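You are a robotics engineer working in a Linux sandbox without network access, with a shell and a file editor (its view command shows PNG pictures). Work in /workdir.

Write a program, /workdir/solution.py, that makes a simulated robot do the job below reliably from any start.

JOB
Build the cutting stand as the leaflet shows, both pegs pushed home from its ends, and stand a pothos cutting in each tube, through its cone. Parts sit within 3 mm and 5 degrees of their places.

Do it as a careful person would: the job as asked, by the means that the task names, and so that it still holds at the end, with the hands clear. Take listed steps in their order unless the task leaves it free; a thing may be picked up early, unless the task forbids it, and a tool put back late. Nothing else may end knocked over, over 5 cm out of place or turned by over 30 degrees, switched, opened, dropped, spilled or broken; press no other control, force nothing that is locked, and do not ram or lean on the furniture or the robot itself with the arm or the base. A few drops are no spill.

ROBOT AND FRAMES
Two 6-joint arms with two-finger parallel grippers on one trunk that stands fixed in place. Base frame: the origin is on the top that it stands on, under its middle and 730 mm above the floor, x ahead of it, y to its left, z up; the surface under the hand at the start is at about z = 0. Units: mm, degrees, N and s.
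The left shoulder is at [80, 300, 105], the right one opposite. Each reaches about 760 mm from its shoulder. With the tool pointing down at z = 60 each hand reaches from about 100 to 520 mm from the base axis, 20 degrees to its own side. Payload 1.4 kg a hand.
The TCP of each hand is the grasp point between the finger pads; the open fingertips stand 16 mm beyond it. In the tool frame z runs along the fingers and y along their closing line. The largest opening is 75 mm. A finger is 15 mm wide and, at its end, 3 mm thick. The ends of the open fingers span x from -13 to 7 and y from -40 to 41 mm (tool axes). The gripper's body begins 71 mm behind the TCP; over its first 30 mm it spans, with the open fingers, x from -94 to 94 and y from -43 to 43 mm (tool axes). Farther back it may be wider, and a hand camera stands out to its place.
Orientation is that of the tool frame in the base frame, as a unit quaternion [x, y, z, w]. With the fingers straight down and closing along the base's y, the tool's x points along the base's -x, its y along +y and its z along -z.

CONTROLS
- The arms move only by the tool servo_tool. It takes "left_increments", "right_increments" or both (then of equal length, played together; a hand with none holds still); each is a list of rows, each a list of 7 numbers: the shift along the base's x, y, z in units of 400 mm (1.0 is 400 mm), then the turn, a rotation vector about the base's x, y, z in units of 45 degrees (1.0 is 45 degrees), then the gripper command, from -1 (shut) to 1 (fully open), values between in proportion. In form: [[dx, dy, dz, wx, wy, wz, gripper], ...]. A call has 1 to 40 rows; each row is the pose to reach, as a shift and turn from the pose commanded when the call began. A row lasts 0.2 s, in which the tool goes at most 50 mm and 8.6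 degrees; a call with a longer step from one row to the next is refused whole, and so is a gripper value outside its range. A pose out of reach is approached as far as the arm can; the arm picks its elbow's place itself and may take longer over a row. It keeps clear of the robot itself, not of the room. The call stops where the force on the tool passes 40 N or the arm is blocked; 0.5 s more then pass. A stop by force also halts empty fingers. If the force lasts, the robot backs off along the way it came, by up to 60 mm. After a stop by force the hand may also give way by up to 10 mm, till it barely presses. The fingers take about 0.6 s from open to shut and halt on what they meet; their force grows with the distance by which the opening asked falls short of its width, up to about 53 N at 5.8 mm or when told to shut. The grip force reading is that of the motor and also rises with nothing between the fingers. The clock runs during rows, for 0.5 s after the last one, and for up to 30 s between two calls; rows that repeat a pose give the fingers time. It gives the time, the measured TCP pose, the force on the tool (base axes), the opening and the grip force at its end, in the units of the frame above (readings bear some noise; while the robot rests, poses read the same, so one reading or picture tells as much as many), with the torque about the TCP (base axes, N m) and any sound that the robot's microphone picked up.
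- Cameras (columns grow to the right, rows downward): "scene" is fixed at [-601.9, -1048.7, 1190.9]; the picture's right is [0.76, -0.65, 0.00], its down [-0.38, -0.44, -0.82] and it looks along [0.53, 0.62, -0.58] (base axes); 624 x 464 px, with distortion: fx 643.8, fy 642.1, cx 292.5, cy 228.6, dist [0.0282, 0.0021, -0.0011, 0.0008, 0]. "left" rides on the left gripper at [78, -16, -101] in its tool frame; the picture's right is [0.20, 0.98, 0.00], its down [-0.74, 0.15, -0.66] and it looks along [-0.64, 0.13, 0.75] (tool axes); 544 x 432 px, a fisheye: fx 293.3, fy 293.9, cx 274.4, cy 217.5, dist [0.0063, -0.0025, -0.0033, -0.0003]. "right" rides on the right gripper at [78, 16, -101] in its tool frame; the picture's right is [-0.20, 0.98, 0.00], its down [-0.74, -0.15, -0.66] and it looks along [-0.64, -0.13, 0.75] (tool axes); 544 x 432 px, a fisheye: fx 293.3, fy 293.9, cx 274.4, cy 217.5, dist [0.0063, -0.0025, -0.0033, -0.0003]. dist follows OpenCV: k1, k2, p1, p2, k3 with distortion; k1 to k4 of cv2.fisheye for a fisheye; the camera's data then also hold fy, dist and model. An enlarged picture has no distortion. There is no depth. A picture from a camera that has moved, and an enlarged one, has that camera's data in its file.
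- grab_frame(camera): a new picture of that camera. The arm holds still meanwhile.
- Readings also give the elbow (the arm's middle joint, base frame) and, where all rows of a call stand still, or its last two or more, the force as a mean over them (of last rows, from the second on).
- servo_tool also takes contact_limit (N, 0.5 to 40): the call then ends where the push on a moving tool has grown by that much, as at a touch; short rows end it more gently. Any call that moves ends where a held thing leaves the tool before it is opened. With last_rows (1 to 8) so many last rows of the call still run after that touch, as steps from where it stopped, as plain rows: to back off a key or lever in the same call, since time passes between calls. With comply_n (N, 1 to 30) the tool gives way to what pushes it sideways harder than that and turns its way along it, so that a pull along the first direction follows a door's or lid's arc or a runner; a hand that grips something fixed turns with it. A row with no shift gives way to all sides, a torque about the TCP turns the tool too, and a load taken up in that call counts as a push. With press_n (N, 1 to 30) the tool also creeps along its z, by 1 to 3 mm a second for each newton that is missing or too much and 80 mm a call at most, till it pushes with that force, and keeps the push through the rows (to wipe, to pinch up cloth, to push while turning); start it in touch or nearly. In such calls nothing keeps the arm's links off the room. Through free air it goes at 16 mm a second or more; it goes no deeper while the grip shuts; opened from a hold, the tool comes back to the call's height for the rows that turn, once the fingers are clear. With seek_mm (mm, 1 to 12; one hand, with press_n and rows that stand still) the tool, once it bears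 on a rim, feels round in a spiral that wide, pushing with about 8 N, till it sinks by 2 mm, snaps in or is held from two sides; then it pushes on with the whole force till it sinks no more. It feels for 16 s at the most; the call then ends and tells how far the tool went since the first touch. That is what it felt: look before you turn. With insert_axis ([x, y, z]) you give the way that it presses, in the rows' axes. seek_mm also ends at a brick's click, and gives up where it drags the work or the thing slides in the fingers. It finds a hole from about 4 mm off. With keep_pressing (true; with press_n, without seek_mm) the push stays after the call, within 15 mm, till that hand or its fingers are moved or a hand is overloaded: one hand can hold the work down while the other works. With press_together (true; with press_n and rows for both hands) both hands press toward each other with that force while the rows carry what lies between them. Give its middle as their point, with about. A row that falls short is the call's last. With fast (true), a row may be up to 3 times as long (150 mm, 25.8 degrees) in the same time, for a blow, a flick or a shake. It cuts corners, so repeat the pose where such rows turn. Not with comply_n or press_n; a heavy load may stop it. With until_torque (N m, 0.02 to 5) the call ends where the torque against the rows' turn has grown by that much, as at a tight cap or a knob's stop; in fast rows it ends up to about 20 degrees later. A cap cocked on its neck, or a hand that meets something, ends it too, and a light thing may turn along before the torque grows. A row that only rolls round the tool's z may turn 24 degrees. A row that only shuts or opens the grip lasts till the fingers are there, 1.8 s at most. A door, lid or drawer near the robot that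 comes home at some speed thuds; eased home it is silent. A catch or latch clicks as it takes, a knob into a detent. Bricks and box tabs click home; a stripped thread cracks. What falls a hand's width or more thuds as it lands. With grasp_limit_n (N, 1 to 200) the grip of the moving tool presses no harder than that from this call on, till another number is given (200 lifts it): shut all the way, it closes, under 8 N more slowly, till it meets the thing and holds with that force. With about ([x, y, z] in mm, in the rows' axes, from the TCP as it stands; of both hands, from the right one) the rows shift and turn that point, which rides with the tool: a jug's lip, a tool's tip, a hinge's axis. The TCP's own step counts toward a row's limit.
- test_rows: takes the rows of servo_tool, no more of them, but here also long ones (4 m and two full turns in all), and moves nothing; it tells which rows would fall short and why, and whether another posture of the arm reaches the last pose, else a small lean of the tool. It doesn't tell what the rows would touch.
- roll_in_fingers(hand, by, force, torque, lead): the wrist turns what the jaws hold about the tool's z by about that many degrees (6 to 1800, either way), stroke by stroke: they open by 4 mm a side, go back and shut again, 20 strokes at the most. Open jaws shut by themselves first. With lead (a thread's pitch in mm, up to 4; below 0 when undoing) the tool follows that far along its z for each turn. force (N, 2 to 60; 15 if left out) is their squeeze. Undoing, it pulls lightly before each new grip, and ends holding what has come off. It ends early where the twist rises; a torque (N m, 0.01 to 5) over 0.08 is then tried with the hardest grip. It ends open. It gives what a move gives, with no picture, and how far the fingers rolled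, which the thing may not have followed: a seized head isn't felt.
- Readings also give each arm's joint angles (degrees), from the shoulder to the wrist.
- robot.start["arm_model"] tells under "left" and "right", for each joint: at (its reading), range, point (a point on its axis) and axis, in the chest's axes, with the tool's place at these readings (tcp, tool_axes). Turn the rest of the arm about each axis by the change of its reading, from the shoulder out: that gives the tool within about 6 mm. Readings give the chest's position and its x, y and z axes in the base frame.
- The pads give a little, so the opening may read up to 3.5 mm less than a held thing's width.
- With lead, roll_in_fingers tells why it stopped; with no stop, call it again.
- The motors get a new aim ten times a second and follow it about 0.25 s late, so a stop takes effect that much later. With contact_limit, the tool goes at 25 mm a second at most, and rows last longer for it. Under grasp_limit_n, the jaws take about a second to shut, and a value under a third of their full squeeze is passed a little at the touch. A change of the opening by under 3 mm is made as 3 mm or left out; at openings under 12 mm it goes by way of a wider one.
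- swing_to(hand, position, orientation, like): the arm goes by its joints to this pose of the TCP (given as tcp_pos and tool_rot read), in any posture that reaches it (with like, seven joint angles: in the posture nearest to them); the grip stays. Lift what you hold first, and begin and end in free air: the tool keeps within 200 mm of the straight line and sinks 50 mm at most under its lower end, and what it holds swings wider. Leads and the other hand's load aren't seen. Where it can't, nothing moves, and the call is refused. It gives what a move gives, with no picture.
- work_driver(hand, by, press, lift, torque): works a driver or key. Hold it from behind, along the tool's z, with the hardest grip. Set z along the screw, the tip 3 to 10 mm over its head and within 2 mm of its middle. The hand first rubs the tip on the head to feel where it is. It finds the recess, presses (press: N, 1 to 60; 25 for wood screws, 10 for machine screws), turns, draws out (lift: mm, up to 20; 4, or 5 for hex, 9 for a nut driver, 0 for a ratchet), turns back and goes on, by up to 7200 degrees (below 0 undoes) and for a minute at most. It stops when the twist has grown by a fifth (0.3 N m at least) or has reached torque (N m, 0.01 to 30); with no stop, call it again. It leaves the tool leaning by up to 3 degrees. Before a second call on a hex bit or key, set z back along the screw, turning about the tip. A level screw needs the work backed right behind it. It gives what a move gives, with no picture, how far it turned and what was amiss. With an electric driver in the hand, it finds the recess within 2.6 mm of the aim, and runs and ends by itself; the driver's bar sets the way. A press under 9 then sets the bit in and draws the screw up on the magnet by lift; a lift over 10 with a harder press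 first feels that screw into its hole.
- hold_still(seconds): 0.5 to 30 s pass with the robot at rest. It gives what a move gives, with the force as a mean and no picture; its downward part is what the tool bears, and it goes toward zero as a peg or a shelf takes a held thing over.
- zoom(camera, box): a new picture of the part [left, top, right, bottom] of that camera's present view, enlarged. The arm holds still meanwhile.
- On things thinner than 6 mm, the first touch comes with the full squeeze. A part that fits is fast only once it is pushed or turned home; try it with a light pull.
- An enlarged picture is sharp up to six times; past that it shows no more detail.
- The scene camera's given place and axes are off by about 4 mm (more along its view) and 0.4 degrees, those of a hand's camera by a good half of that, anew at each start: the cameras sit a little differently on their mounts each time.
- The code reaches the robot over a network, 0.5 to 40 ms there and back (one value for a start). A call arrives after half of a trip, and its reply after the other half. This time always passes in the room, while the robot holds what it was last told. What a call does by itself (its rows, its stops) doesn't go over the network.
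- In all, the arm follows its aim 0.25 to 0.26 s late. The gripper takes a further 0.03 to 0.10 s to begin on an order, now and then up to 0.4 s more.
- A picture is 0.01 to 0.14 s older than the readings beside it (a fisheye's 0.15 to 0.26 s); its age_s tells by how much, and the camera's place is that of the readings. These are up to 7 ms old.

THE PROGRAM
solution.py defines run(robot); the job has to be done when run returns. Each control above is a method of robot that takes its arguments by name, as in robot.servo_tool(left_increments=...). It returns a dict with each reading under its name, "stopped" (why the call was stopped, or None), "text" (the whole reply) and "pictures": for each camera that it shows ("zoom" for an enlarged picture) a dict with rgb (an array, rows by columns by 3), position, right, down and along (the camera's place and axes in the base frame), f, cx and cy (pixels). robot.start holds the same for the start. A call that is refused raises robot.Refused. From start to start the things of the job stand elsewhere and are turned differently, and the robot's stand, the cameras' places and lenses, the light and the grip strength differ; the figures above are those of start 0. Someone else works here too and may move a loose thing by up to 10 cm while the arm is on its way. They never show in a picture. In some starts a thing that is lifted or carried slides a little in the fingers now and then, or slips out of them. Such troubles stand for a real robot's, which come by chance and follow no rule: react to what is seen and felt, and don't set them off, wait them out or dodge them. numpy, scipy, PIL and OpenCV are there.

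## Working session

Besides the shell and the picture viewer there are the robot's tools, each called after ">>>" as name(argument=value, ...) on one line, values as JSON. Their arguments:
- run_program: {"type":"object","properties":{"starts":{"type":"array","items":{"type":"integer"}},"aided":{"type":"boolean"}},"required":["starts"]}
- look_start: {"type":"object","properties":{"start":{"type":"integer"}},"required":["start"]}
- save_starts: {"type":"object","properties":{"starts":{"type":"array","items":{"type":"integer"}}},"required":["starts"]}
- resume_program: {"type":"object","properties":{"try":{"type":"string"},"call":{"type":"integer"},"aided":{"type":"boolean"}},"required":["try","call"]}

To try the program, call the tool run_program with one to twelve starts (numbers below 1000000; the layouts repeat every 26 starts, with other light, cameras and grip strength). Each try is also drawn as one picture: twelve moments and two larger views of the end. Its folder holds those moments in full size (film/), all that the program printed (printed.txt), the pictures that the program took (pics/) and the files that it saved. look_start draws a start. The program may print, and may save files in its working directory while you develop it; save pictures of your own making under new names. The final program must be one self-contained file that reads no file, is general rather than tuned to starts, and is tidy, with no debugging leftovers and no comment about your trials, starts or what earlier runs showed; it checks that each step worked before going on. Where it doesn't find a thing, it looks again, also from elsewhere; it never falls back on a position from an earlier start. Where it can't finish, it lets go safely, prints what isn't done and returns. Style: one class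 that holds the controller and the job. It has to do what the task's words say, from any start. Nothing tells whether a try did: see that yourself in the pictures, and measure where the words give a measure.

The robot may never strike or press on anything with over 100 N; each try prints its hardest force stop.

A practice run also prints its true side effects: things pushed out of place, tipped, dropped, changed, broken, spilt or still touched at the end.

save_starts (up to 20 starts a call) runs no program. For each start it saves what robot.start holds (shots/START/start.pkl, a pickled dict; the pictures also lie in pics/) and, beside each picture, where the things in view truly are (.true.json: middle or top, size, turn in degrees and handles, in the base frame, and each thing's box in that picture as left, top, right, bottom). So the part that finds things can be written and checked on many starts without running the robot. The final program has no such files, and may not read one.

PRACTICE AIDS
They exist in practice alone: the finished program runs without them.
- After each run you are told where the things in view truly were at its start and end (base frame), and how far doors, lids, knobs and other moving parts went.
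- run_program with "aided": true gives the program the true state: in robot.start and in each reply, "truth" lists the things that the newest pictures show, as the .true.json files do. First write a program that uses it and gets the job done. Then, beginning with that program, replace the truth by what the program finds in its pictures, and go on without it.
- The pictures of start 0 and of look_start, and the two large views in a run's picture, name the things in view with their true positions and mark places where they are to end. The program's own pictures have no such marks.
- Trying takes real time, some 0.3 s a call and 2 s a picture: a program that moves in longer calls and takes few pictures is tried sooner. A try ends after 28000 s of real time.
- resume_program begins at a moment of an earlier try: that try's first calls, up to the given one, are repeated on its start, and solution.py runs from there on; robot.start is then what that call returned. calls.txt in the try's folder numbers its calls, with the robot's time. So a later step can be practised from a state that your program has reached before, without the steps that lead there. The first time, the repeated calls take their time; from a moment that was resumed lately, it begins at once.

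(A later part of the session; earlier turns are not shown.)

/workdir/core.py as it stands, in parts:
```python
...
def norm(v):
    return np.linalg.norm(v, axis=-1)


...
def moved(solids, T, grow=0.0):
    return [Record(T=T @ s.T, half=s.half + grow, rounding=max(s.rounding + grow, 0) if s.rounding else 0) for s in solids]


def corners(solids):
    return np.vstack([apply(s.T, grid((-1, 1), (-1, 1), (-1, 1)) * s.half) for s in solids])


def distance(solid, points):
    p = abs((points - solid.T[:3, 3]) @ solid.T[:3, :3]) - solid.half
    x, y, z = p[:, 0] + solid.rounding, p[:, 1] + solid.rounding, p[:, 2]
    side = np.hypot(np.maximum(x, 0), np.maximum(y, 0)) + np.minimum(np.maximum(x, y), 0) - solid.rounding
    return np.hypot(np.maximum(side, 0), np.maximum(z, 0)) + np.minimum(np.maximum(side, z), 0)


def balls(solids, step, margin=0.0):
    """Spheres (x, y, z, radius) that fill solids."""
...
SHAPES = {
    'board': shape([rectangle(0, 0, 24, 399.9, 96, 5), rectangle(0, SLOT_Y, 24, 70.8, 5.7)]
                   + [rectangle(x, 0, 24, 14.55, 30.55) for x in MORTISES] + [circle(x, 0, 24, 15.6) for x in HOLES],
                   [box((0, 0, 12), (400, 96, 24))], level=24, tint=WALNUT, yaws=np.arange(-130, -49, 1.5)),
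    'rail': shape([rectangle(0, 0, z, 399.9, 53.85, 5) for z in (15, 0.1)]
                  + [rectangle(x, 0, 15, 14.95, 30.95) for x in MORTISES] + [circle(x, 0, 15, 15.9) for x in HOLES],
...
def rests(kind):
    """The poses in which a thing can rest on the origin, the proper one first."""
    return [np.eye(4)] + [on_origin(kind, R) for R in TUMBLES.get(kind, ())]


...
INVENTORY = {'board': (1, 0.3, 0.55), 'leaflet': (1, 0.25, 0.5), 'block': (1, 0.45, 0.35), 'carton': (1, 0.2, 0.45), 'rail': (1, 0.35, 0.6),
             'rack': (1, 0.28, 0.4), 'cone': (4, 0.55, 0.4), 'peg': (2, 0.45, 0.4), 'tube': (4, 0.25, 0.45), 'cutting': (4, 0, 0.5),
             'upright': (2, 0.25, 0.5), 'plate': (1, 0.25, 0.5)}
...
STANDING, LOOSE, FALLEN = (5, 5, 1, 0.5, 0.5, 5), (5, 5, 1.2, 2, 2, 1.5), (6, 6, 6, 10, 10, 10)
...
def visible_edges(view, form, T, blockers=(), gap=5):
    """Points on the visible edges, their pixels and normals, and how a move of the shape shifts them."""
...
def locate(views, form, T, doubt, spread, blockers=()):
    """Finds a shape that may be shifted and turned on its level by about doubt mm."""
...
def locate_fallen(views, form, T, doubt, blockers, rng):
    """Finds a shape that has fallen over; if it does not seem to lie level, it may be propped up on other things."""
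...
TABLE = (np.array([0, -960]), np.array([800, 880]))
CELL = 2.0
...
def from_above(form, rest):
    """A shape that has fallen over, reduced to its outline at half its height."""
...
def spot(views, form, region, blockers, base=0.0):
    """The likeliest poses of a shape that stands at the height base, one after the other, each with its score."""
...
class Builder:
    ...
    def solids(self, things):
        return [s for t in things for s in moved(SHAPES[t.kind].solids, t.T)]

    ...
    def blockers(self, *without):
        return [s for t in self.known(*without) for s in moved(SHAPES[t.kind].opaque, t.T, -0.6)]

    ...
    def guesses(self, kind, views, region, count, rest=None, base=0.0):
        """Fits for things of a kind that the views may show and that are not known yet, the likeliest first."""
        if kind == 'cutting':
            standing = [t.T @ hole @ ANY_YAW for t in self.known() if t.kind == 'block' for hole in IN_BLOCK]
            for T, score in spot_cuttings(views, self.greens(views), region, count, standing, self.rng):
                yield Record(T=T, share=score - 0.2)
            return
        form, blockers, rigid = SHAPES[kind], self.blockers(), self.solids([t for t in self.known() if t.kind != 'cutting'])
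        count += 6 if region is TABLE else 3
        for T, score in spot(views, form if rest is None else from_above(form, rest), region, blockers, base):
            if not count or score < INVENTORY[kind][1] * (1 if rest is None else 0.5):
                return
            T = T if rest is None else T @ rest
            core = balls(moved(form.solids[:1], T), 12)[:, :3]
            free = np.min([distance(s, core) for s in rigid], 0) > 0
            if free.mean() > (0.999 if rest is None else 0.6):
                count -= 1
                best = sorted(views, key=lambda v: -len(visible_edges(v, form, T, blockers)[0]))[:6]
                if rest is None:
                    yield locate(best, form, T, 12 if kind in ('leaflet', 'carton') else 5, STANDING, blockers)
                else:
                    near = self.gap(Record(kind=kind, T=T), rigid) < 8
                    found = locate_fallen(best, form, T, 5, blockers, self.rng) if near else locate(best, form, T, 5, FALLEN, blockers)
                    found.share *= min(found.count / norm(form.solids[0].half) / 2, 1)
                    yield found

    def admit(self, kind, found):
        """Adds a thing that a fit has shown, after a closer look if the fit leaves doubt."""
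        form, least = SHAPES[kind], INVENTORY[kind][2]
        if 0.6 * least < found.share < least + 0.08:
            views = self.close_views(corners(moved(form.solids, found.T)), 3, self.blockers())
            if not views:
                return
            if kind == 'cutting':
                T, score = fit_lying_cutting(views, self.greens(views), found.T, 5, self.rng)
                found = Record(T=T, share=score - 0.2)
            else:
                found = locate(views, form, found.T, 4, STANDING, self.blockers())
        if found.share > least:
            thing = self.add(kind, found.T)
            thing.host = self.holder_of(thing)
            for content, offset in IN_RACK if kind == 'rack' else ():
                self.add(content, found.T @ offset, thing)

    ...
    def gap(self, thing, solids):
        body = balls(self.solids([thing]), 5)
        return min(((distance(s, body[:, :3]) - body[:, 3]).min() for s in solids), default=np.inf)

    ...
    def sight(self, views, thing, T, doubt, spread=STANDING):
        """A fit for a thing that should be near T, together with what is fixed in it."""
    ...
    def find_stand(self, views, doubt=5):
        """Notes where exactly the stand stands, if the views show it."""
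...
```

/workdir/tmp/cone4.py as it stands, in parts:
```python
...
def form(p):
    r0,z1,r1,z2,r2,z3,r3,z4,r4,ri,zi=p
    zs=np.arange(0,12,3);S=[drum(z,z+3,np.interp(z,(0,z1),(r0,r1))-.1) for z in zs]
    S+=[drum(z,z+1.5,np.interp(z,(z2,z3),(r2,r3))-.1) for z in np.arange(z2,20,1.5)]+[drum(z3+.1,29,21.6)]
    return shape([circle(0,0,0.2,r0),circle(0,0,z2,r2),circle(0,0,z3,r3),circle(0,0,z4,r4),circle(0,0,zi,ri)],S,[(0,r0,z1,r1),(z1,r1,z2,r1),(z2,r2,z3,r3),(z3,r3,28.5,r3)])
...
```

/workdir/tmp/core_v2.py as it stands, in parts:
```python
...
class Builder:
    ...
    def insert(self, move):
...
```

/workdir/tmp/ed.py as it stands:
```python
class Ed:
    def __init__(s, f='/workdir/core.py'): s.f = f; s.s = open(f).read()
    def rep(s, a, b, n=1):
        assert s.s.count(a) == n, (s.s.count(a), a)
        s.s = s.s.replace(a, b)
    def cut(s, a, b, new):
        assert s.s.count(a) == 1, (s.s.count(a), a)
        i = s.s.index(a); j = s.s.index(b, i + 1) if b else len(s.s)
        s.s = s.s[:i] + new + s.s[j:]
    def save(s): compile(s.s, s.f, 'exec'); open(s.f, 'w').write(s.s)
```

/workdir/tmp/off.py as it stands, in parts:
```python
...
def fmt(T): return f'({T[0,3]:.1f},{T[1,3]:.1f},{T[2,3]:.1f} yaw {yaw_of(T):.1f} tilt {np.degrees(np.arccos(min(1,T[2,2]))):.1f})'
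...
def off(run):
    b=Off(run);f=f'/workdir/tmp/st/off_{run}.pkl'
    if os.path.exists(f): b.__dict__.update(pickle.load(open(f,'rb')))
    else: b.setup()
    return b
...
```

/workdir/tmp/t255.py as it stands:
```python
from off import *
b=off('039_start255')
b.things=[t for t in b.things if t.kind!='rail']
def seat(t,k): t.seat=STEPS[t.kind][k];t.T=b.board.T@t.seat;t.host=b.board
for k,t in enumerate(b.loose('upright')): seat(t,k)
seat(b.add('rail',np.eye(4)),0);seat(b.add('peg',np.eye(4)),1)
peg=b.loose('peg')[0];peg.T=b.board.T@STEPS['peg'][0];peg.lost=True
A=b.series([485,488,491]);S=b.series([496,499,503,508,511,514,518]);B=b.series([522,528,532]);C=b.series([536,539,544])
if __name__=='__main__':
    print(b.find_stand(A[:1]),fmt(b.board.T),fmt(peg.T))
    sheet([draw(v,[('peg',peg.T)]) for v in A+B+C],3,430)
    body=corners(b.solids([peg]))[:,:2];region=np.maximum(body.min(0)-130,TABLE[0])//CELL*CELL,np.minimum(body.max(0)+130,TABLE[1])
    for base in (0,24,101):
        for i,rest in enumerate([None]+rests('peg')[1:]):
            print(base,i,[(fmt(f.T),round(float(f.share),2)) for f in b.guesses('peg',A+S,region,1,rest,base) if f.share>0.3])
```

View /workdir/tmp/o.png

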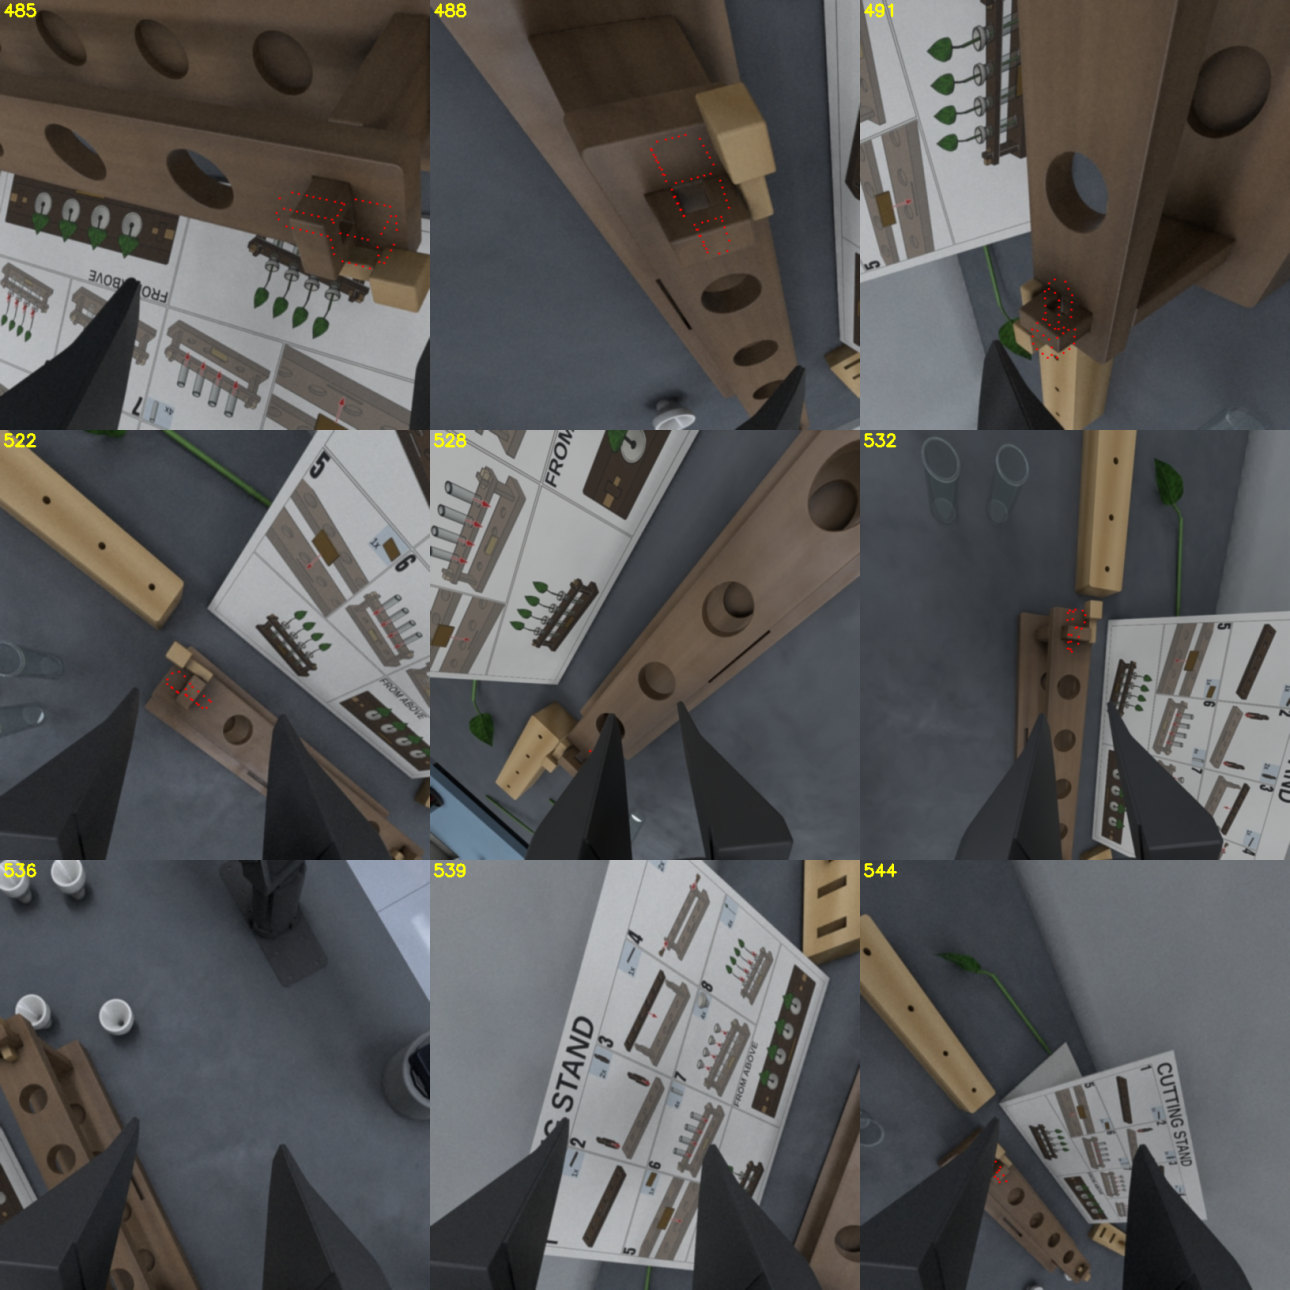

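```bash
cd /workdir && cat > tmp/e45.py <<'EOF'
import sys; sys.path.insert(0,'/workdir/tmp')
from ed import Ed
e=Ed()
e.cut('''        count += 6 if region is TABLE else 3
''','''    def admit(self''','''        count, least_score, least_free = (count + 6, INVENTORY[kind][1], 1) if region is TABLE else (count + 3, INVENTORY[kind][1] / 2, 0.6)
        for T, score in spot(views, form if rest is None else from_above(form, rest), region, blockers, base):
            if not count or score < least_score:
                return
            T = T if rest is None else T @ rest
            core = balls(moved(form.solids[:1], T), 12)[:, :3]
            if np.mean(np.min([distance(s, core) for s in rigid], 0) > 0) >= least_free:
                count -= 1
                best = sorted(views, key=lambda v: -len(visible_edges(v, form, T, blockers)[0]))[:6]
                if rest is None:
                    found = locate(best, form, T, 12 if kind in ('leaflet', 'carton') else 5, STANDING, blockers)
                elif self.gap(Record(kind=kind, T=T), rigid) < 8:
                    found = locate_fallen(best, form, T, 5, blockers, self.rng)
                else:
                    found = locate(best, form, T, 5, FALLEN, blockers)
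                if region is not TABLE:
                    found.share *= min(found.count / norm(form.solids[0].half) / 2, 1)
                yield found

''')
e.save()
EOF
python3 tmp/e45.py; cd tmp; cat > t255b.py <<'EOF'
from t255 import *
b.find_stand(A[:1])
body=corners(b.solids([peg]))[:,:2];region=np.maximum(body.min(0)-130,TABLE[0])//CELL*CELL,np.minimum(body.max(0)+130,TABLE[1])
print([(fmt(T),round(float(s),2)) for (T,s),_ in zip(spot(A+S,SHAPES['peg'],region,b.blockers(),101),range(4))])
G=[f for rest in [None]+rests('peg')[1:] for f in b.guesses('peg',A+S,region,1,rest,101) if f.share>0.3]
print([(fmt(f.T),round(float(f.share),2)) for f in G])
for g in G:
    for sp in (STANDING,FALLEN):
        f=b.sight(A,peg,g.T,12,sp);print(fmt(f.T),round(float(f.share),2),f.count)
for sp in (STANDING,FALLEN):
    f=b.sight(A,peg,peg.T,12,sp);print('from seat',fmt(f.T),round(float(f.share),2),f.count)
EOF
time python3 t255b.py
```

```text
[('(470.0,116.0,101.0 yaw -90.0 tilt 0.0)', 0.31), ('(490.0,202.0,101.0 yaw -90.0 tilt 0.0)', 0.15), ('(442.0,230.0,101.0 yaw -100.0 tilt 0.0)', 0.13), ('(524.0,224.0,101.0 yaw -90.0 tilt 0.0)', 0.1)]
[('(467.7,118.2,101.7 yaw -87.5 tilt 0.0)', 0.68), ('(475.3,118.6,111.3 yaw -89.9 tilt 89.1)', 0.51), ('(459.2,118.1,110.9 yaw -88.5 tilt 90.4)', 0.52), ('(467.6,118.6,119.4 yaw -87.3 tilt 179.0)', 0.58)]
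(467.4,118.5,102.1 yaw -87.6 tilt 0.1) 0.66 146
(467.3,118.6,102.4 yaw -87.7 tilt 0.5) 0.7 153
(475.4,118.6,111.3 yaw -89.9 tilt 89.1) 0.53 135
(475.8,118.8,111.2 yaw -88.6 tilt 89.7) 0.55 137
(458.9,118.3,111.2 yaw -88.5 tilt 90.4) 0.57 131
(458.8,118.3,111.2 yaw -88.8 tilt 90.3) 0.59 134
(467.0,118.9,119.7 yaw -88.3 tilt 179.0) 0.55 137
(466.8,119.1,120.0 yaw -88.5 tilt 179.0) 0.59 148
from seat (446.7,104.2,101.0 yaw -93.0 tilt 0.0) 0.35 64
from seat (467.3,118.6,102.4 yaw -87.7 tilt 0.5) 0.7 152
real	0m26.116s
user	0m26.007s
sys	0m0.116s
```

```bash
cd /workdir && cp core.py solution.py && cp core.py tmp/core_v12.py && python3 -m py_compile solution.py && grep -n "sunk" core.py; cd tmp && timeout 250 python3 pl.py 3 | cut -c1-400
```

```text
2367:        """Stirs a round part, under a light push, until it has sunk as far as the goal."""
3 peg10(434,-623) r2 c10 L27>(310,-371) | cut15(393,-30) l0 c12 L90>(201,-167) | ok 33s worst 11s
```

>>> run_program(starts=[258,259,260,261,262,263,264,265,266,267,268,269])

```text
start 258: the program ran to its end; ended at 3440 s after 1387 calls; force stops 0; side effects: none; picture: runs/042_start258/film.png
truly, at the start (base frame, mm): walnut base board middle [390.0, 129.0, 12.0], turned -91.0 degrees; walnut rail middle [275.0, 188.0, 8.0], turned -93.0 degrees; walnut upright middle [491.0, -156.0, 64.0], turned -88.0 degrees; locking peg middle [325.0, 473.0, 9.0], turned -13.0 degrees; walnut upright middle [493.0, -216.0, 64.0], turned -88.0 degrees; locking peg middle [154.0, 15.0, 9.0], turned -17.0 degrees; brass name plate middle [496.0, -290.0, 28.0], turned -88.0 degrees; glass tube middle [351.0, 418.0, 53.0], turned 131.0 degrees; ceramic cone middle [580.0, -98.0, 15.0], turned -126.0 degrees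; pothos cutting middle [152.0, 468.0, 15.0], turned -55.0 degrees; glass tube middle [570.0, 447.0, 53.0], turned -131.0 degrees; ceramic cone middle [257.0, -143.0, 15.0], turned 159.0 degrees; pothos cutting middle [435.0, 432.0, 20.0], turned -2.0 degrees; glass tube middle [535.0, 658.0, 53.0], turned 1.0 degrees; ceramic cone middle [286.0, -353.0, 15.0], turned -97.0 degrees; pothos cutting middle [303.0, 657.0, 15.0], turned 146.0 degrees
truly, at the end (base frame, mm): walnut base board middle [389.0, 130.0, 12.0], turned -91.0 degrees; walnut rail middle [389.0, 130.0, 94.0], turned 89.0 degrees; walnut upright middle [393.0, 302.0, 66.0], turned -91.0 degrees; locking peg middle [393.0, 306.0, 110.0], turned 89.0 degrees; walnut upright middle [385.0, -42.0, 66.0], turned -91.0 degrees; locking peg middle [385.0, -46.0, 110.0], turned -92.0 degrees; brass name plate middle [354.0, 131.0, 30.0], turned -92.0 degrees; glass tube middle [390.0, 166.0, 71.0], turned 84.0 degrees; ceramic cone middle [392.0, 239.0, 126.0], turned -77.0 degrees; pothos cutting middle [362.0, 180.0, 132.0], turned 66.0 degrees; glass tube middle [389.0, 95.0, 71.0], turned -176.0 degrees; ceramic cone middle [389.0, 167.0, 126.0], turned -156.0 degrees; pothos cutting middle [362.0, 40.0, 135.0], turned 53.0 degrees; glass tube middle [392.0, 239.0, 71.0], turned -60.0 degrees; ceramic cone middle [386.0, 23.0, 126.0], turned -37.0 degrees; pothos cutting middle [414.0, 110.0, 134.0], turned -63.0 degrees
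rings the peg at (152, 16) to its seat.
  768 s  peg step: the peg is not where it was
  787 s  The right hand brings the peg at (152, 16) to its seat.
  802 s  peg step: the peg is not where it was
  817 s  The right hand brings the peg at (153, 16) to its seat.
  929 s  The left hand brings the tube at (343, 423) to a better place.
  992 s  The left hand brings the peg at (315, 478) to its seat.
 1116 s  The right hand brings the plate at (498, -283) to its seat.
 1199 s  The right hand brings the tube at (163, 190) to its seat.
 1271 s  The left hand brings the tube at (561, 455) to its seat.
 1347 s  The left hand brings the tube at (406, 659) to its seat.
 1413 s  The left hand brings the tube at (523, 666) to its seat.
 1484 s  The right hand brings the cone at (290, -350) to its seat.
 1555 s  The right hand brings the cone at (390, -232) to its seat.
 1610 s  The left hand brings the cone at (257, -140) to its seat.
 1686 s  The right hand brings the cone at (579, -90) to its seat.
 1768 s  The left hand brings the cutting at (192, 410) to its seat.
 1963 s  The left hand brings the cutting at (353, 563) to its seat.
 2183 s  The left hand brings the cutting at (118, 585) to its seat.
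 2364 s  The left hand brings the cutting at (535, 608) to a better place.
 2424 s  cutting step: the fingers missed the cutting
 2459 s  The left hand brings the cutting at (536, 607) to a better place.
 2520 s  cutting step: the fingers missed the cutting
 2553 s  The left hand brings the cutting at (536, 607) to a better place.
 2629 s  cutting step: the fingers missed the cutting
 2663 s  The left hand brings the cutting at (544, 623) to a better place.
 2728 s  cutting step: the fingers missed the cutting
 2760 s  The left hand brings the cutting at (553, 636) to a better place.
 2815 s  cutting step: the fingers missed the cutting
 2849 s  The left hand brings the cutting at (565, 651) to a better place.
 2908 s  cutting step: the fingers missed the cutting
 2954 s  The left hand brings the cutting at (579, 667) to a better place.
 3024 s  cutting step: the fingers missed the cutting
 3060 s  The left hand brings the cutting at (599, 685) to a better place.
 3129 s  cutting step: the fingers missed the cutting
 3162 s  The left hand brings the cutting at (628, 706) to a better place.
 3218 s  cutting step: the fingers missed the cutting
 3255 s  The left hand brings the cutting at (633, 710) to its seat.
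 3440 s  The stand is built and the cuttings stand in it.

start 259: the program ran to its end; ended at 2603 s after 1054 calls; force stops 0; side effects: none; picture: runs/042_start259/film.png
truly, at the start (base frame, mm): walnut base board middle [438.0, -5.0, 12.0], turned -84.0 degrees; walnut rail middle [302.0, 27.0, 8.0], turned -84.0 degrees; walnut upright middle [498.0, -259.0, 64.0], turned -90.0 degrees; locking peg middle [168.0, 75.0, 9.0], turned -11.0 degrees; walnut upright middle [498.0, -319.0, 64.0], turned -90.0 degrees; locking peg middle [267.0, -256.0, 9.0], turned 112.0 degrees; brass name plate middle [498.0, -394.0, 28.0], turned -90.0 degrees; glass tube middle [434.0, 395.0, 53.0], turned -6.0 degrees; ceramic cone middle [402.0, -524.0, 15.0], turned -152.0 degrees; pothos cutting middle [452.0, 547.0, 20.0], turned 33.0 degrees; glass tube middle [147.0, 264.0, 53.0], turned -56.0 degrees; ceramic cone middle [612.0, -364.0, 15.0], turned 36.0 degrees; pothos cutting middle [342.0, 300.0, 15.0], turned 153.0 degrees; glass tube middle [179.0, 328.0, 53.0], turned 152.0 degrees; ceramic cone middle [322.0, -214.0, 15.0], turned -179.0 degrees; pothos cutting middle [319.0, 460.0, 15.0], turned -115.0 degrees
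truly, at the end (base frame, mm): walnut base board middle [437.0, -6.0, 12.0], turned -84.0 degrees; walnut rail middle [437.0, -6.0, 94.0], turned -84.0 degrees; walnut upright middle [420.0, 165.0, 66.0], turned -84.0 degrees; locking peg middle [420.0, 169.0, 110.0], turned 96.0 degrees; walnut upright middle [454.0, -178.0, 66.0], turned -84.0 degrees; locking peg middle [454.0, -183.0, 110.0], turned -85.0 degrees; brass name plate middle [402.0, -9.0, 30.0], turned -84.0 degrees; glass tube middle [434.0, 30.0, 71.0], turned -58.0 degrees; ceramic cone middle [447.0, -114.0, 126.0], turned -100.0 degrees; pothos cutting middle [421.0, 131.0, 133.0], turned 12.0 degrees; glass tube middle [448.0, -114.0, 71.0], turned 178.0 degrees; ceramic cone middle [435.0, 30.0, 126.0], turned 73.0 degrees; pothos cutting middle [476.0, -104.0, 133.0], turned -71.0 degrees; glass tube middle [440.0, -43.0, 71.0], turned 38.0 degrees; ceramic cone middle [427.0, 102.0, 126.0], turned -142.0 degrees; pothos cutting middle [427.0, 59.0, 133.0], turned 15.0 degrees
  367 s  The right hand brings the upright at (485, -308) to its seat.
  461 s  The right hand brings the upright at (484, -248) to its seat.
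  538 s  The left hand brings the rail at (283, 36) to its seat.
  656 s  The right hand brings the peg at (255, -250) to its seat.
  796 s  The left hand brings the peg at (148, 79) to its seat.
  936 s  The right hand brings the plate at (487, -383) to its seat.
 1029 s  The right hand brings the tube at (122, 269) to its seat.
 1122 s  The right hand brings the tube at (153, 333) to its seat.
 1214 s  The left hand brings the tube at (408, 406) to its seat.
 1284 s  The left hand brings the tube at (700, 419) to its seat.
 1360 s  The right hand brings the cone at (395, -515) to its seat.
 1438 s  The right hand brings the cone at (332, -401) to its seat.
 1542 s  The right hand brings the cone at (601, -350) to its seat.
 1624 s  The left hand brings the cone at (310, -207) to its seat.
 1742 s  The left hand brings the cutting at (391, 218) to its seat.
 1932 s  The left hand brings the cutting at (639, 256) to its seat.
 2164 s  The left hand brings the cutting at (340, 646) to its seat.
 2337 s  The left hand brings the cutting at (379, 548) to a better place.
 2438 s  The left hand brings the cutting at (350, 243) to its seat.
 2603 s  The stand is built and the cuttings stand in it.

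start 260: the program ran to its end; ended at 3125 s after 1278 calls; force stops 0; side effects: none; picture: runs/042_start260/film.png
truly, at the start (base frame, mm): walnut base board middle [387.0, 103.0, 12.0], turned -91.0 degrees; walnut rail middle [271.0, 47.0, 8.0], turned -86.0 degrees; walnut upright middle [466.0, -173.0, 64.0], turned -93.0 degrees; locking peg middle [325.0, 622.0, 9.0], turned -31.0 degrees; walnut upright middle [463.0, -233.0, 64.0], turned -93.0 degrees; locking peg middle [163.0, -138.0, 9.0], turned -9.0 degrees; brass name plate middle [458.0, -308.0, 28.0], turned -93.0 degrees; glass tube middle [525.0, 515.0, 53.0], turned -152.0 degrees; ceramic cone middle [418.0, -428.0, 15.0], turned 131.0 degrees; pothos cutting middle [373.0, 608.0, 15.0], turned 110.0 degrees; glass tube middle [378.0, 390.0, 53.0], turned 134.0 degrees; ceramic cone middle [146.0, 23.0, 15.0], turned 122.0 degrees; pothos cutting middle [525.0, 642.0, 15.0], turned -130.0 degrees; glass tube middle [185.0, 305.0, 53.0], turned -123.0 degrees; ceramic cone middle [294.0, -330.0, 15.0], turned -31.0 degrees; pothos cutting middle [176.0, 461.0, 15.0], turned 21.0 degrees
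truly, at the end (base frame, mm): walnut base board middle [386.0, 103.0, 12.0], turned -91.0 degrees; walnut rail middle [386.0, 103.0, 94.0], turned -90.0 degrees; walnut upright middle [388.0, 275.0, 66.0], turned -90.0 degrees; locking peg middle [388.0, 280.0, 110.0], turned 90.0 degrees; walnut upright middle [385.0, -69.0, 66.0], turned -90.0 degrees; locking peg middle [385.0, -74.0, 110.0], turned -91.0 degrees; brass name plate middle [351.0, 103.0, 30.0], turned -91.0 degrees; glass tube middle [387.0, 210.0, 71.0], turned 163.0 degrees; ceramic cone middle [386.0, -5.0, 126.0], turned -168.0 degrees; pothos cutting middle [370.0, 165.0, 133.0], turned 36.0 degrees; glass tube middle [386.0, 139.0, 71.0], turned 90.0 degrees; ceramic cone middle [386.0, 211.0, 126.0], turned 43.0 degrees; pothos cutting middle [412.0, 226.0, 133.0], turned -60.0 degrees; glass tube middle [385.0, -6.0, 71.0], turned -172.0 degrees; ceramic cone middle [387.0, 67.0, 126.0], turned 29.0 degrees; pothos cutting middle [415.0, 0.0, 132.0], turned -80.0 degrees
  355 s  The left hand brings the cutting at (289, 153) to a better place.
  429 s  The right hand brings the upright at (464, -223) to its seat.
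  502 s  The left hand brings the upright at (466, -163) to its seat.
  594 s  The left hand brings the rail at (268, 51) to its seat.
  707 s  The left hand brings the peg at (163, -136) to its seat.
  710 s  peg step: the left arm finds no free way
  710 s  The left hand brings the peg at (310, 629) to its seat.
  846 s  The left hand brings the peg at (163, -136) to its seat.
  848 s  peg step: the left arm finds no free way
  848 s  The left hand brings the peg at (163, -136) to its seat.
  852 s  peg step: the left arm finds no free way
  852 s  The left hand brings the peg at (163, -136) to its seat.
 1014 s  The right hand brings the plate at (461, -298) to its seat.
 1095 s  The right hand brings the tube at (176, 307) to its seat.
 1186 s  The left hand brings the tube at (248, 319) to its seat.
 1278 s  The left hand brings the tube at (367, 398) to its seat.
 1351 s  The left hand brings the tube at (511, 525) to its seat.
 1423 s  The right hand brings the cone at (425, -421) to its seat.
 1492 s  The right hand brings the cone at (299, -326) to its seat.
 1612 s  The right hand brings the cone at (594, -172) to its seat.
 1698 s  The left hand brings the cone at (143, 24) to its seat.
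 1741 s  cone step: the cone slipped out of the left hand
 1844 s  The right hand brings the cone at (191, 67) to a better place.
 2030 s  The left hand brings the cone at (183, 28) to its seat.
 2139 s  The left hand brings the cutting at (46, 468) to its seat.
 2323 s  The left hand brings the cutting at (351, 498) to its seat.
 2419 s  cutting step: the cutting has turned too far between the fingers
 2470 s  The left hand brings the cutting at (99, 508) to its seat.
 2663 s  The left hand brings the cutting at (614, 704) to its seat.
 2842 s  The left hand brings the cutting at (336, 495) to a better place.
 2950 s  The left hand brings the cutting at (104, 471) to its seat.
 3125 s  The stand is built and the cuttings stand in it.

start 261: the program ran to its end; ended at 2616 s after 1076 calls; force stops 0; side effects: none; picture: runs/042_start261/film.png
truly, at the start (base frame, mm): walnut base board middle [443.0, 133.0, 12.0], turned -88.0 degrees; walnut rail middle [307.0, 146.0, 8.0], turned -96.0 degrees; walnut upright middle [627.0, -122.0, 64.0], turned -101.0 degrees; locking peg middle [223.0, 290.0, 9.0], turned -94.0 degrees; walnut upright middle [616.0, -181.0, 64.0], turned -101.0 degrees; locking peg middle [318.0, -121.0, 9.0], turned 163.0 degrees; brass name plate middle [602.0, -255.0, 28.0], turned -101.0 degrees; glass tube middle [522.0, 672.0, 53.0], turned 54.0 degrees; ceramic cone middle [351.0, -270.0, 15.0], turned -12.0 degrees; pothos cutting middle [351.0, 471.0, 15.0], turned -46.0 degrees; glass tube middle [176.0, 306.0, 53.0], turned 12.0 degrees; ceramic cone middle [468.0, -126.0, 15.0], turned -50.0 degrees; pothos cutting middle [692.0, 506.0, 15.0], turned 123.0 degrees; glass tube middle [318.0, 662.0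, 53.0], turned 180.0 degrees; ceramic cone middle [408.0, -349.0, 15.0], turned 67.0 degrees; pothos cutting middle [445.0, 484.0, 15.0], turned -75.0 degrees
truly, at the end (base frame, mm): walnut base board middle [442.0, 133.0, 12.0], turned -88.0 degrees; walnut rail middle [442.0, 134.0, 94.0], turned 92.0 degrees; walnut upright middle [436.0, 305.0, 66.0], turned -88.0 degrees; locking peg middle [436.0, 310.0, 110.0], turned 92.0 degrees; walnut upright middle [447.0, -38.0, 66.0], turned -88.0 degrees; locking peg middle [448.0, -42.0, 110.0], turned -88.0 degrees; brass name plate middle [407.0, 133.0, 30.0], turned -89.0 degrees; glass tube middle [439.0, 241.0, 71.0], turned -4.0 degrees; ceramic cone middle [443.0, 99.0, 126.0], turned 35.0 degrees; pothos cutting middle [467.0, 186.0, 133.0], turned -61.0 degrees; glass tube middle [445.0, 26.0, 71.0], turned -46.0 degrees; ceramic cone middle [441.0, 171.0, 126.0], turned -63.0 degrees; pothos cutting middle [422.0, 42.0, 136.0], turned 55.0 degrees; glass tube middle [441.0, 170.0, 71.0], turned 107.0 degrees; ceramic cone middle [446.0, 26.0, 126.0], turned 128.0 degrees; pothos cutting middle [467.0, 248.0, 133.0], turned -78.0 degrees
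  355 s  The right hand brings the upright at (602, -177) to its seat.
  436 s  The left hand brings the upright at (613, -118) to its seat.
  534 s  The left hand brings the rail at (293, 148) to its seat.
  663 s  The right hand brings the peg at (305, -120) to its seat.
  779 s  The left hand brings the peg at (208, 294) to its seat.
  912 s  The right hand brings the plate at (589, -250) to its seat.
 1006 s  The right hand brings the tube at (161, 308) to its seat.
 1098 s  The left hand brings the tube at (125, 463) to its seat.
 1180 s  The left hand brings the tube at (301, 666) to its seat.
 1265 s  The left hand brings the tube at (505, 676) to its seat.
 1340 s  The right hand brings the cone at (397, -347) to its seat.
 1420 s  The right hand brings the cone at (339, -268) to its seat.
 1490 s  The right hand brings the cone at (457, -123) to its seat.
 1563 s  The left hand brings the cone at (123, -86) to its seat.
 1660 s  The left hand brings the cutting at (694, 398) to its seat.
 1882 s  The left hand brings the cutting at (538, 545) to its seat.
 1926 s  cutting step: the fingers missed the cutting
 1955 s  The left hand brings the cutting at (546, 544) to its seat.
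 2169 s  The left hand brings the cutting at (295, 587) to its seat.
 2357 s  The left hand brings the cutting at (446, 606) to its seat.
 2404 s  cutting step: the fingers missed the cutting
 2434 s  The left hand brings the cutting at (457, 603) to its seat.
 2616 s  The stand is built and the cuttings stand in it.

start 262: the program ran to its end; ended at 3016 s after 1198 calls; force stops 0; side effects: none; picture: runs/042_start262/film.png
truly, at the start (base frame, mm): walnut base board middle [382.0, -69.0, 12.0], turned -90.0 degrees; walnut rail middle [265.0, -60.0, 8.0], turned -88.0 degrees; walnut upright middle [511.0, -326.0, 64.0], turned -90.0 degrees; locking peg middle [422.0, 408.0, 9.0], turned -97.0 degrees; walnut upright middle [511.0, -386.0, 64.0], turned -90.0 degrees; locking peg middle [224.0, -429.0, 9.0], turned -36.0 degrees; brass name plate middle [512.0, -461.0, 28.0], turned -90.0 degrees; glass tube middle [459.0, 534.0, 53.0], turned 52.0 degrees; ceramic cone middle [495.0, -248.0, 15.0], turned -63.0 degrees; pothos cutting middle [600.0, 338.0, 27.0], turned 24.0 degrees; glass tube middle [490.0, -25.0, 53.0], turned -75.0 degrees; ceramic cone middle [434.0, -450.0, 15.0], turned -68.0 degrees; pothos cutting middle [624.0, 342.0, 20.0], turned -49.0 degrees; glass tube middle [208.0, 177.0, 53.0], turned -63.0 degrees; ceramic cone middle [433.0, -348.0, 15.0], turned -131.0 degrees; pothos cutting middle [240.0, 328.0, 15.0], turned 142.0 degrees
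truly, at the end (base frame, mm): walnut base board middle [381.0, -69.0, 12.0], turned -90.0 degrees; walnut rail middle [381.0, -69.0, 94.0], turned -90.0 degrees; walnut upright middle [381.0, 103.0, 66.0], turned -90.0 degrees; locking peg middle [381.0, 108.0, 110.0], turned 90.0 degrees; walnut upright middle [381.0, -241.0, 66.0], turned -90.0 degrees; locking peg middle [381.0, -246.0, 110.0], turned -90.0 degrees; brass name plate middle [346.0, -68.0, 30.0], turned -90.0 degrees; glass tube middle [381.0, 40.0, 71.0], turned -24.0 degrees; ceramic cone middle [380.0, 39.0, 126.0], turned -92.0 degrees; pothos cutting middle [355.0, -49.0, 133.0], turned 124.0 degrees; glass tube middle [381.0, -105.0, 71.0], turned -76.0 degrees; ceramic cone middle [379.0, -177.0, 126.0], turned -39.0 degrees; pothos cutting middle [357.0, 58.0, 133.0], turned 53.0 degrees; glass tube middle [381.0, -33.0, 71.0], turned -93.0 degrees; ceramic cone middle [381.0, -105.0, 126.0], turned -103.0 degrees; pothos cutting middle [409.0, -171.0, 133.0], turned -80.0 degrees
  298 s  The right hand brings the upright at (493, -392) to its seat.
  409 s  The right hand brings the upright at (494, -332) to its seat.
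  490 s  The right hand brings the rail at (252, -64) to its seat.
  624 s  The right hand brings the peg at (207, -431) to its seat.
  727 s  The left hand brings the peg at (413, 402) to its seat.
  741 s  peg step: the peg is not where it was
  856 s  The left hand brings the peg at (470, 480) to its seat.
  984 s  The right hand brings the plate at (493, -467) to its seat.
 1064 s  The right hand brings the tube at (171, -111) to its seat.
 1138 s  The right hand brings the tube at (477, -30) to its seat.
 1200 s  The right hand brings the tube at (198, 174) to its seat.
 1270 s  The left hand brings the tube at (451, 528) to its seat.
 1346 s  The right hand brings the cone at (417, -455) to its seat.
 1409 s  The right hand brings the cone at (416, -353) to its seat.
 1477 s  The right hand brings the cone at (648, -346) to its seat.
 1557 s  The right hand brings the cone at (479, -254) to its seat.
 1664 s  The left hand brings the cutting at (283, 220) to its seat.
 1851 s  The left hand brings the cutting at (308, 392) to its seat.
 2042 s  The left hand brings the cutting at (551, 441) to a better place.
 2100 s  cutting step: the fingers missed the cutting
 2181 s  The left hand brings the cutting at (552, 442) to a better place.
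 2262 s  cutting step: the fingers missed the cutting
 2294 s  The left hand brings the cutting at (557, 445) to a better place.
 2387 s  cutting step: the fingers missed the cutting
 2417 s  The left hand brings the cutting at (559, 446) to a better place.
 2470 s  cutting step: the fingers missed the cutting
 2501 s  The left hand brings the cutting at (567, 445) to a better place.
 2620 s  The right hand brings the cutting at (309, 219) to its seat.
 2806 s  The left hand brings the cutting at (691, 424) to its seat.
 3016 s  The stand is built and the cuttings stand in it.

start 263: the program ran to its end; ended at 2979 s after 1216 calls; force stops 0; side effects: none; picture: runs/042_start263/film.png
truly, at the start (base frame, mm): walnut base board middle [425.0, -265.0, 12.0], turned -89.0 degrees; walnut rail middle [209.0, -411.0, 8.0], turned -100.0 degrees; walnut upright middle [489.0, -562.0, 64.0], turned -88.0 degrees; locking peg middle [259.0, 26.0, 9.0], turned -10.0 degrees; walnut upright middle [491.0, -622.0, 64.0], turned -88.0 degrees; locking peg middle [416.0, -638.0, 9.0], turned 59.0 degrees; brass name plate middle [494.0, -697.0, 28.0], turned -88.0 degrees; glass tube middle [124.0, -47.0, 53.0], turned 30.0 degrees; ceramic cone middle [352.0, -555.0, 15.0], turned -50.0 degrees; pothos cutting middle [192.0, 123.0, 20.0], turned 88.0 degrees; glass tube middle [420.0, 243.0, 53.0], turned 63.0 degrees; ceramic cone middle [676.0, -554.0, 15.0], turned 21.0 degrees; pothos cutting middle [417.0, 91.0, 15.0], turned 131.0 degrees; glass tube middle [187.0, -125.0, 53.0], turned 84.0 degrees; ceramic cone middle [329.0, -758.0, 15.0], turned -130.0 degrees; pothos cutting middle [284.0, -65.0, 20.0], turned 162.0 degrees
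truly, at the end (base frame, mm): walnut base board middle [424.0, -265.0, 12.0], turned -89.0 degrees; walnut rail middle [423.0, -265.0, 94.0], turned -89.0 degrees; walnut upright middle [421.0, -93.0, 66.0], turned -89.0 degrees; locking peg middle [421.0, -89.0, 110.0], turned 91.0 degrees; walnut upright middle [426.0, -437.0, 66.0], turned -89.0 degrees; locking peg middle [425.0, -441.0, 110.0], turned -89.0 degrees; brass name plate middle [389.0, -266.0, 30.0], turned -89.0 degrees; glass tube middle [423.0, -301.0, 71.0], turned -43.0 degrees; ceramic cone middle [422.0, -229.0, 126.0], turned -2.0 degrees; pothos cutting middle [431.0, -128.0, 133.0], turned -19.0 degrees; glass tube middle [422.0, -229.0, 71.0], turned 23.0 degrees; ceramic cone middle [422.0, -156.0, 126.0], turned 55.0 degrees; pothos cutting middle [395.0, -219.0, 135.0], turned 69.0 degrees; glass tube middle [424.0, -373.0, 71.0], turned 29.0 degrees; ceramic cone middle [424.0, -373.0, 126.0], turned -84.0 degrees; pothos cutting middle [395.0, -365.0, 132.0], turned 76.0 degrees
  383 s  The right hand brings the upright at (509, -606) to its seat.
  465 s  The right hand brings the upright at (505, -546) to its seat.
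  542 s  The right hand brings the rail at (223, -406) to its seat.
  675 s  The right hand brings the peg at (260, 34) to its seat.
  803 s  The right hand brings the peg at (435, -624) to a better place.
  883 s  The right hand brings the peg at (262, -437) to its seat.
 1087 s  The right hand brings the peg at (410, -514) to a better place.
 1152 s  The right hand brings the peg at (266, -339) to its seat.
 1272 s  The right hand brings the plate at (513, -681) to its seat.
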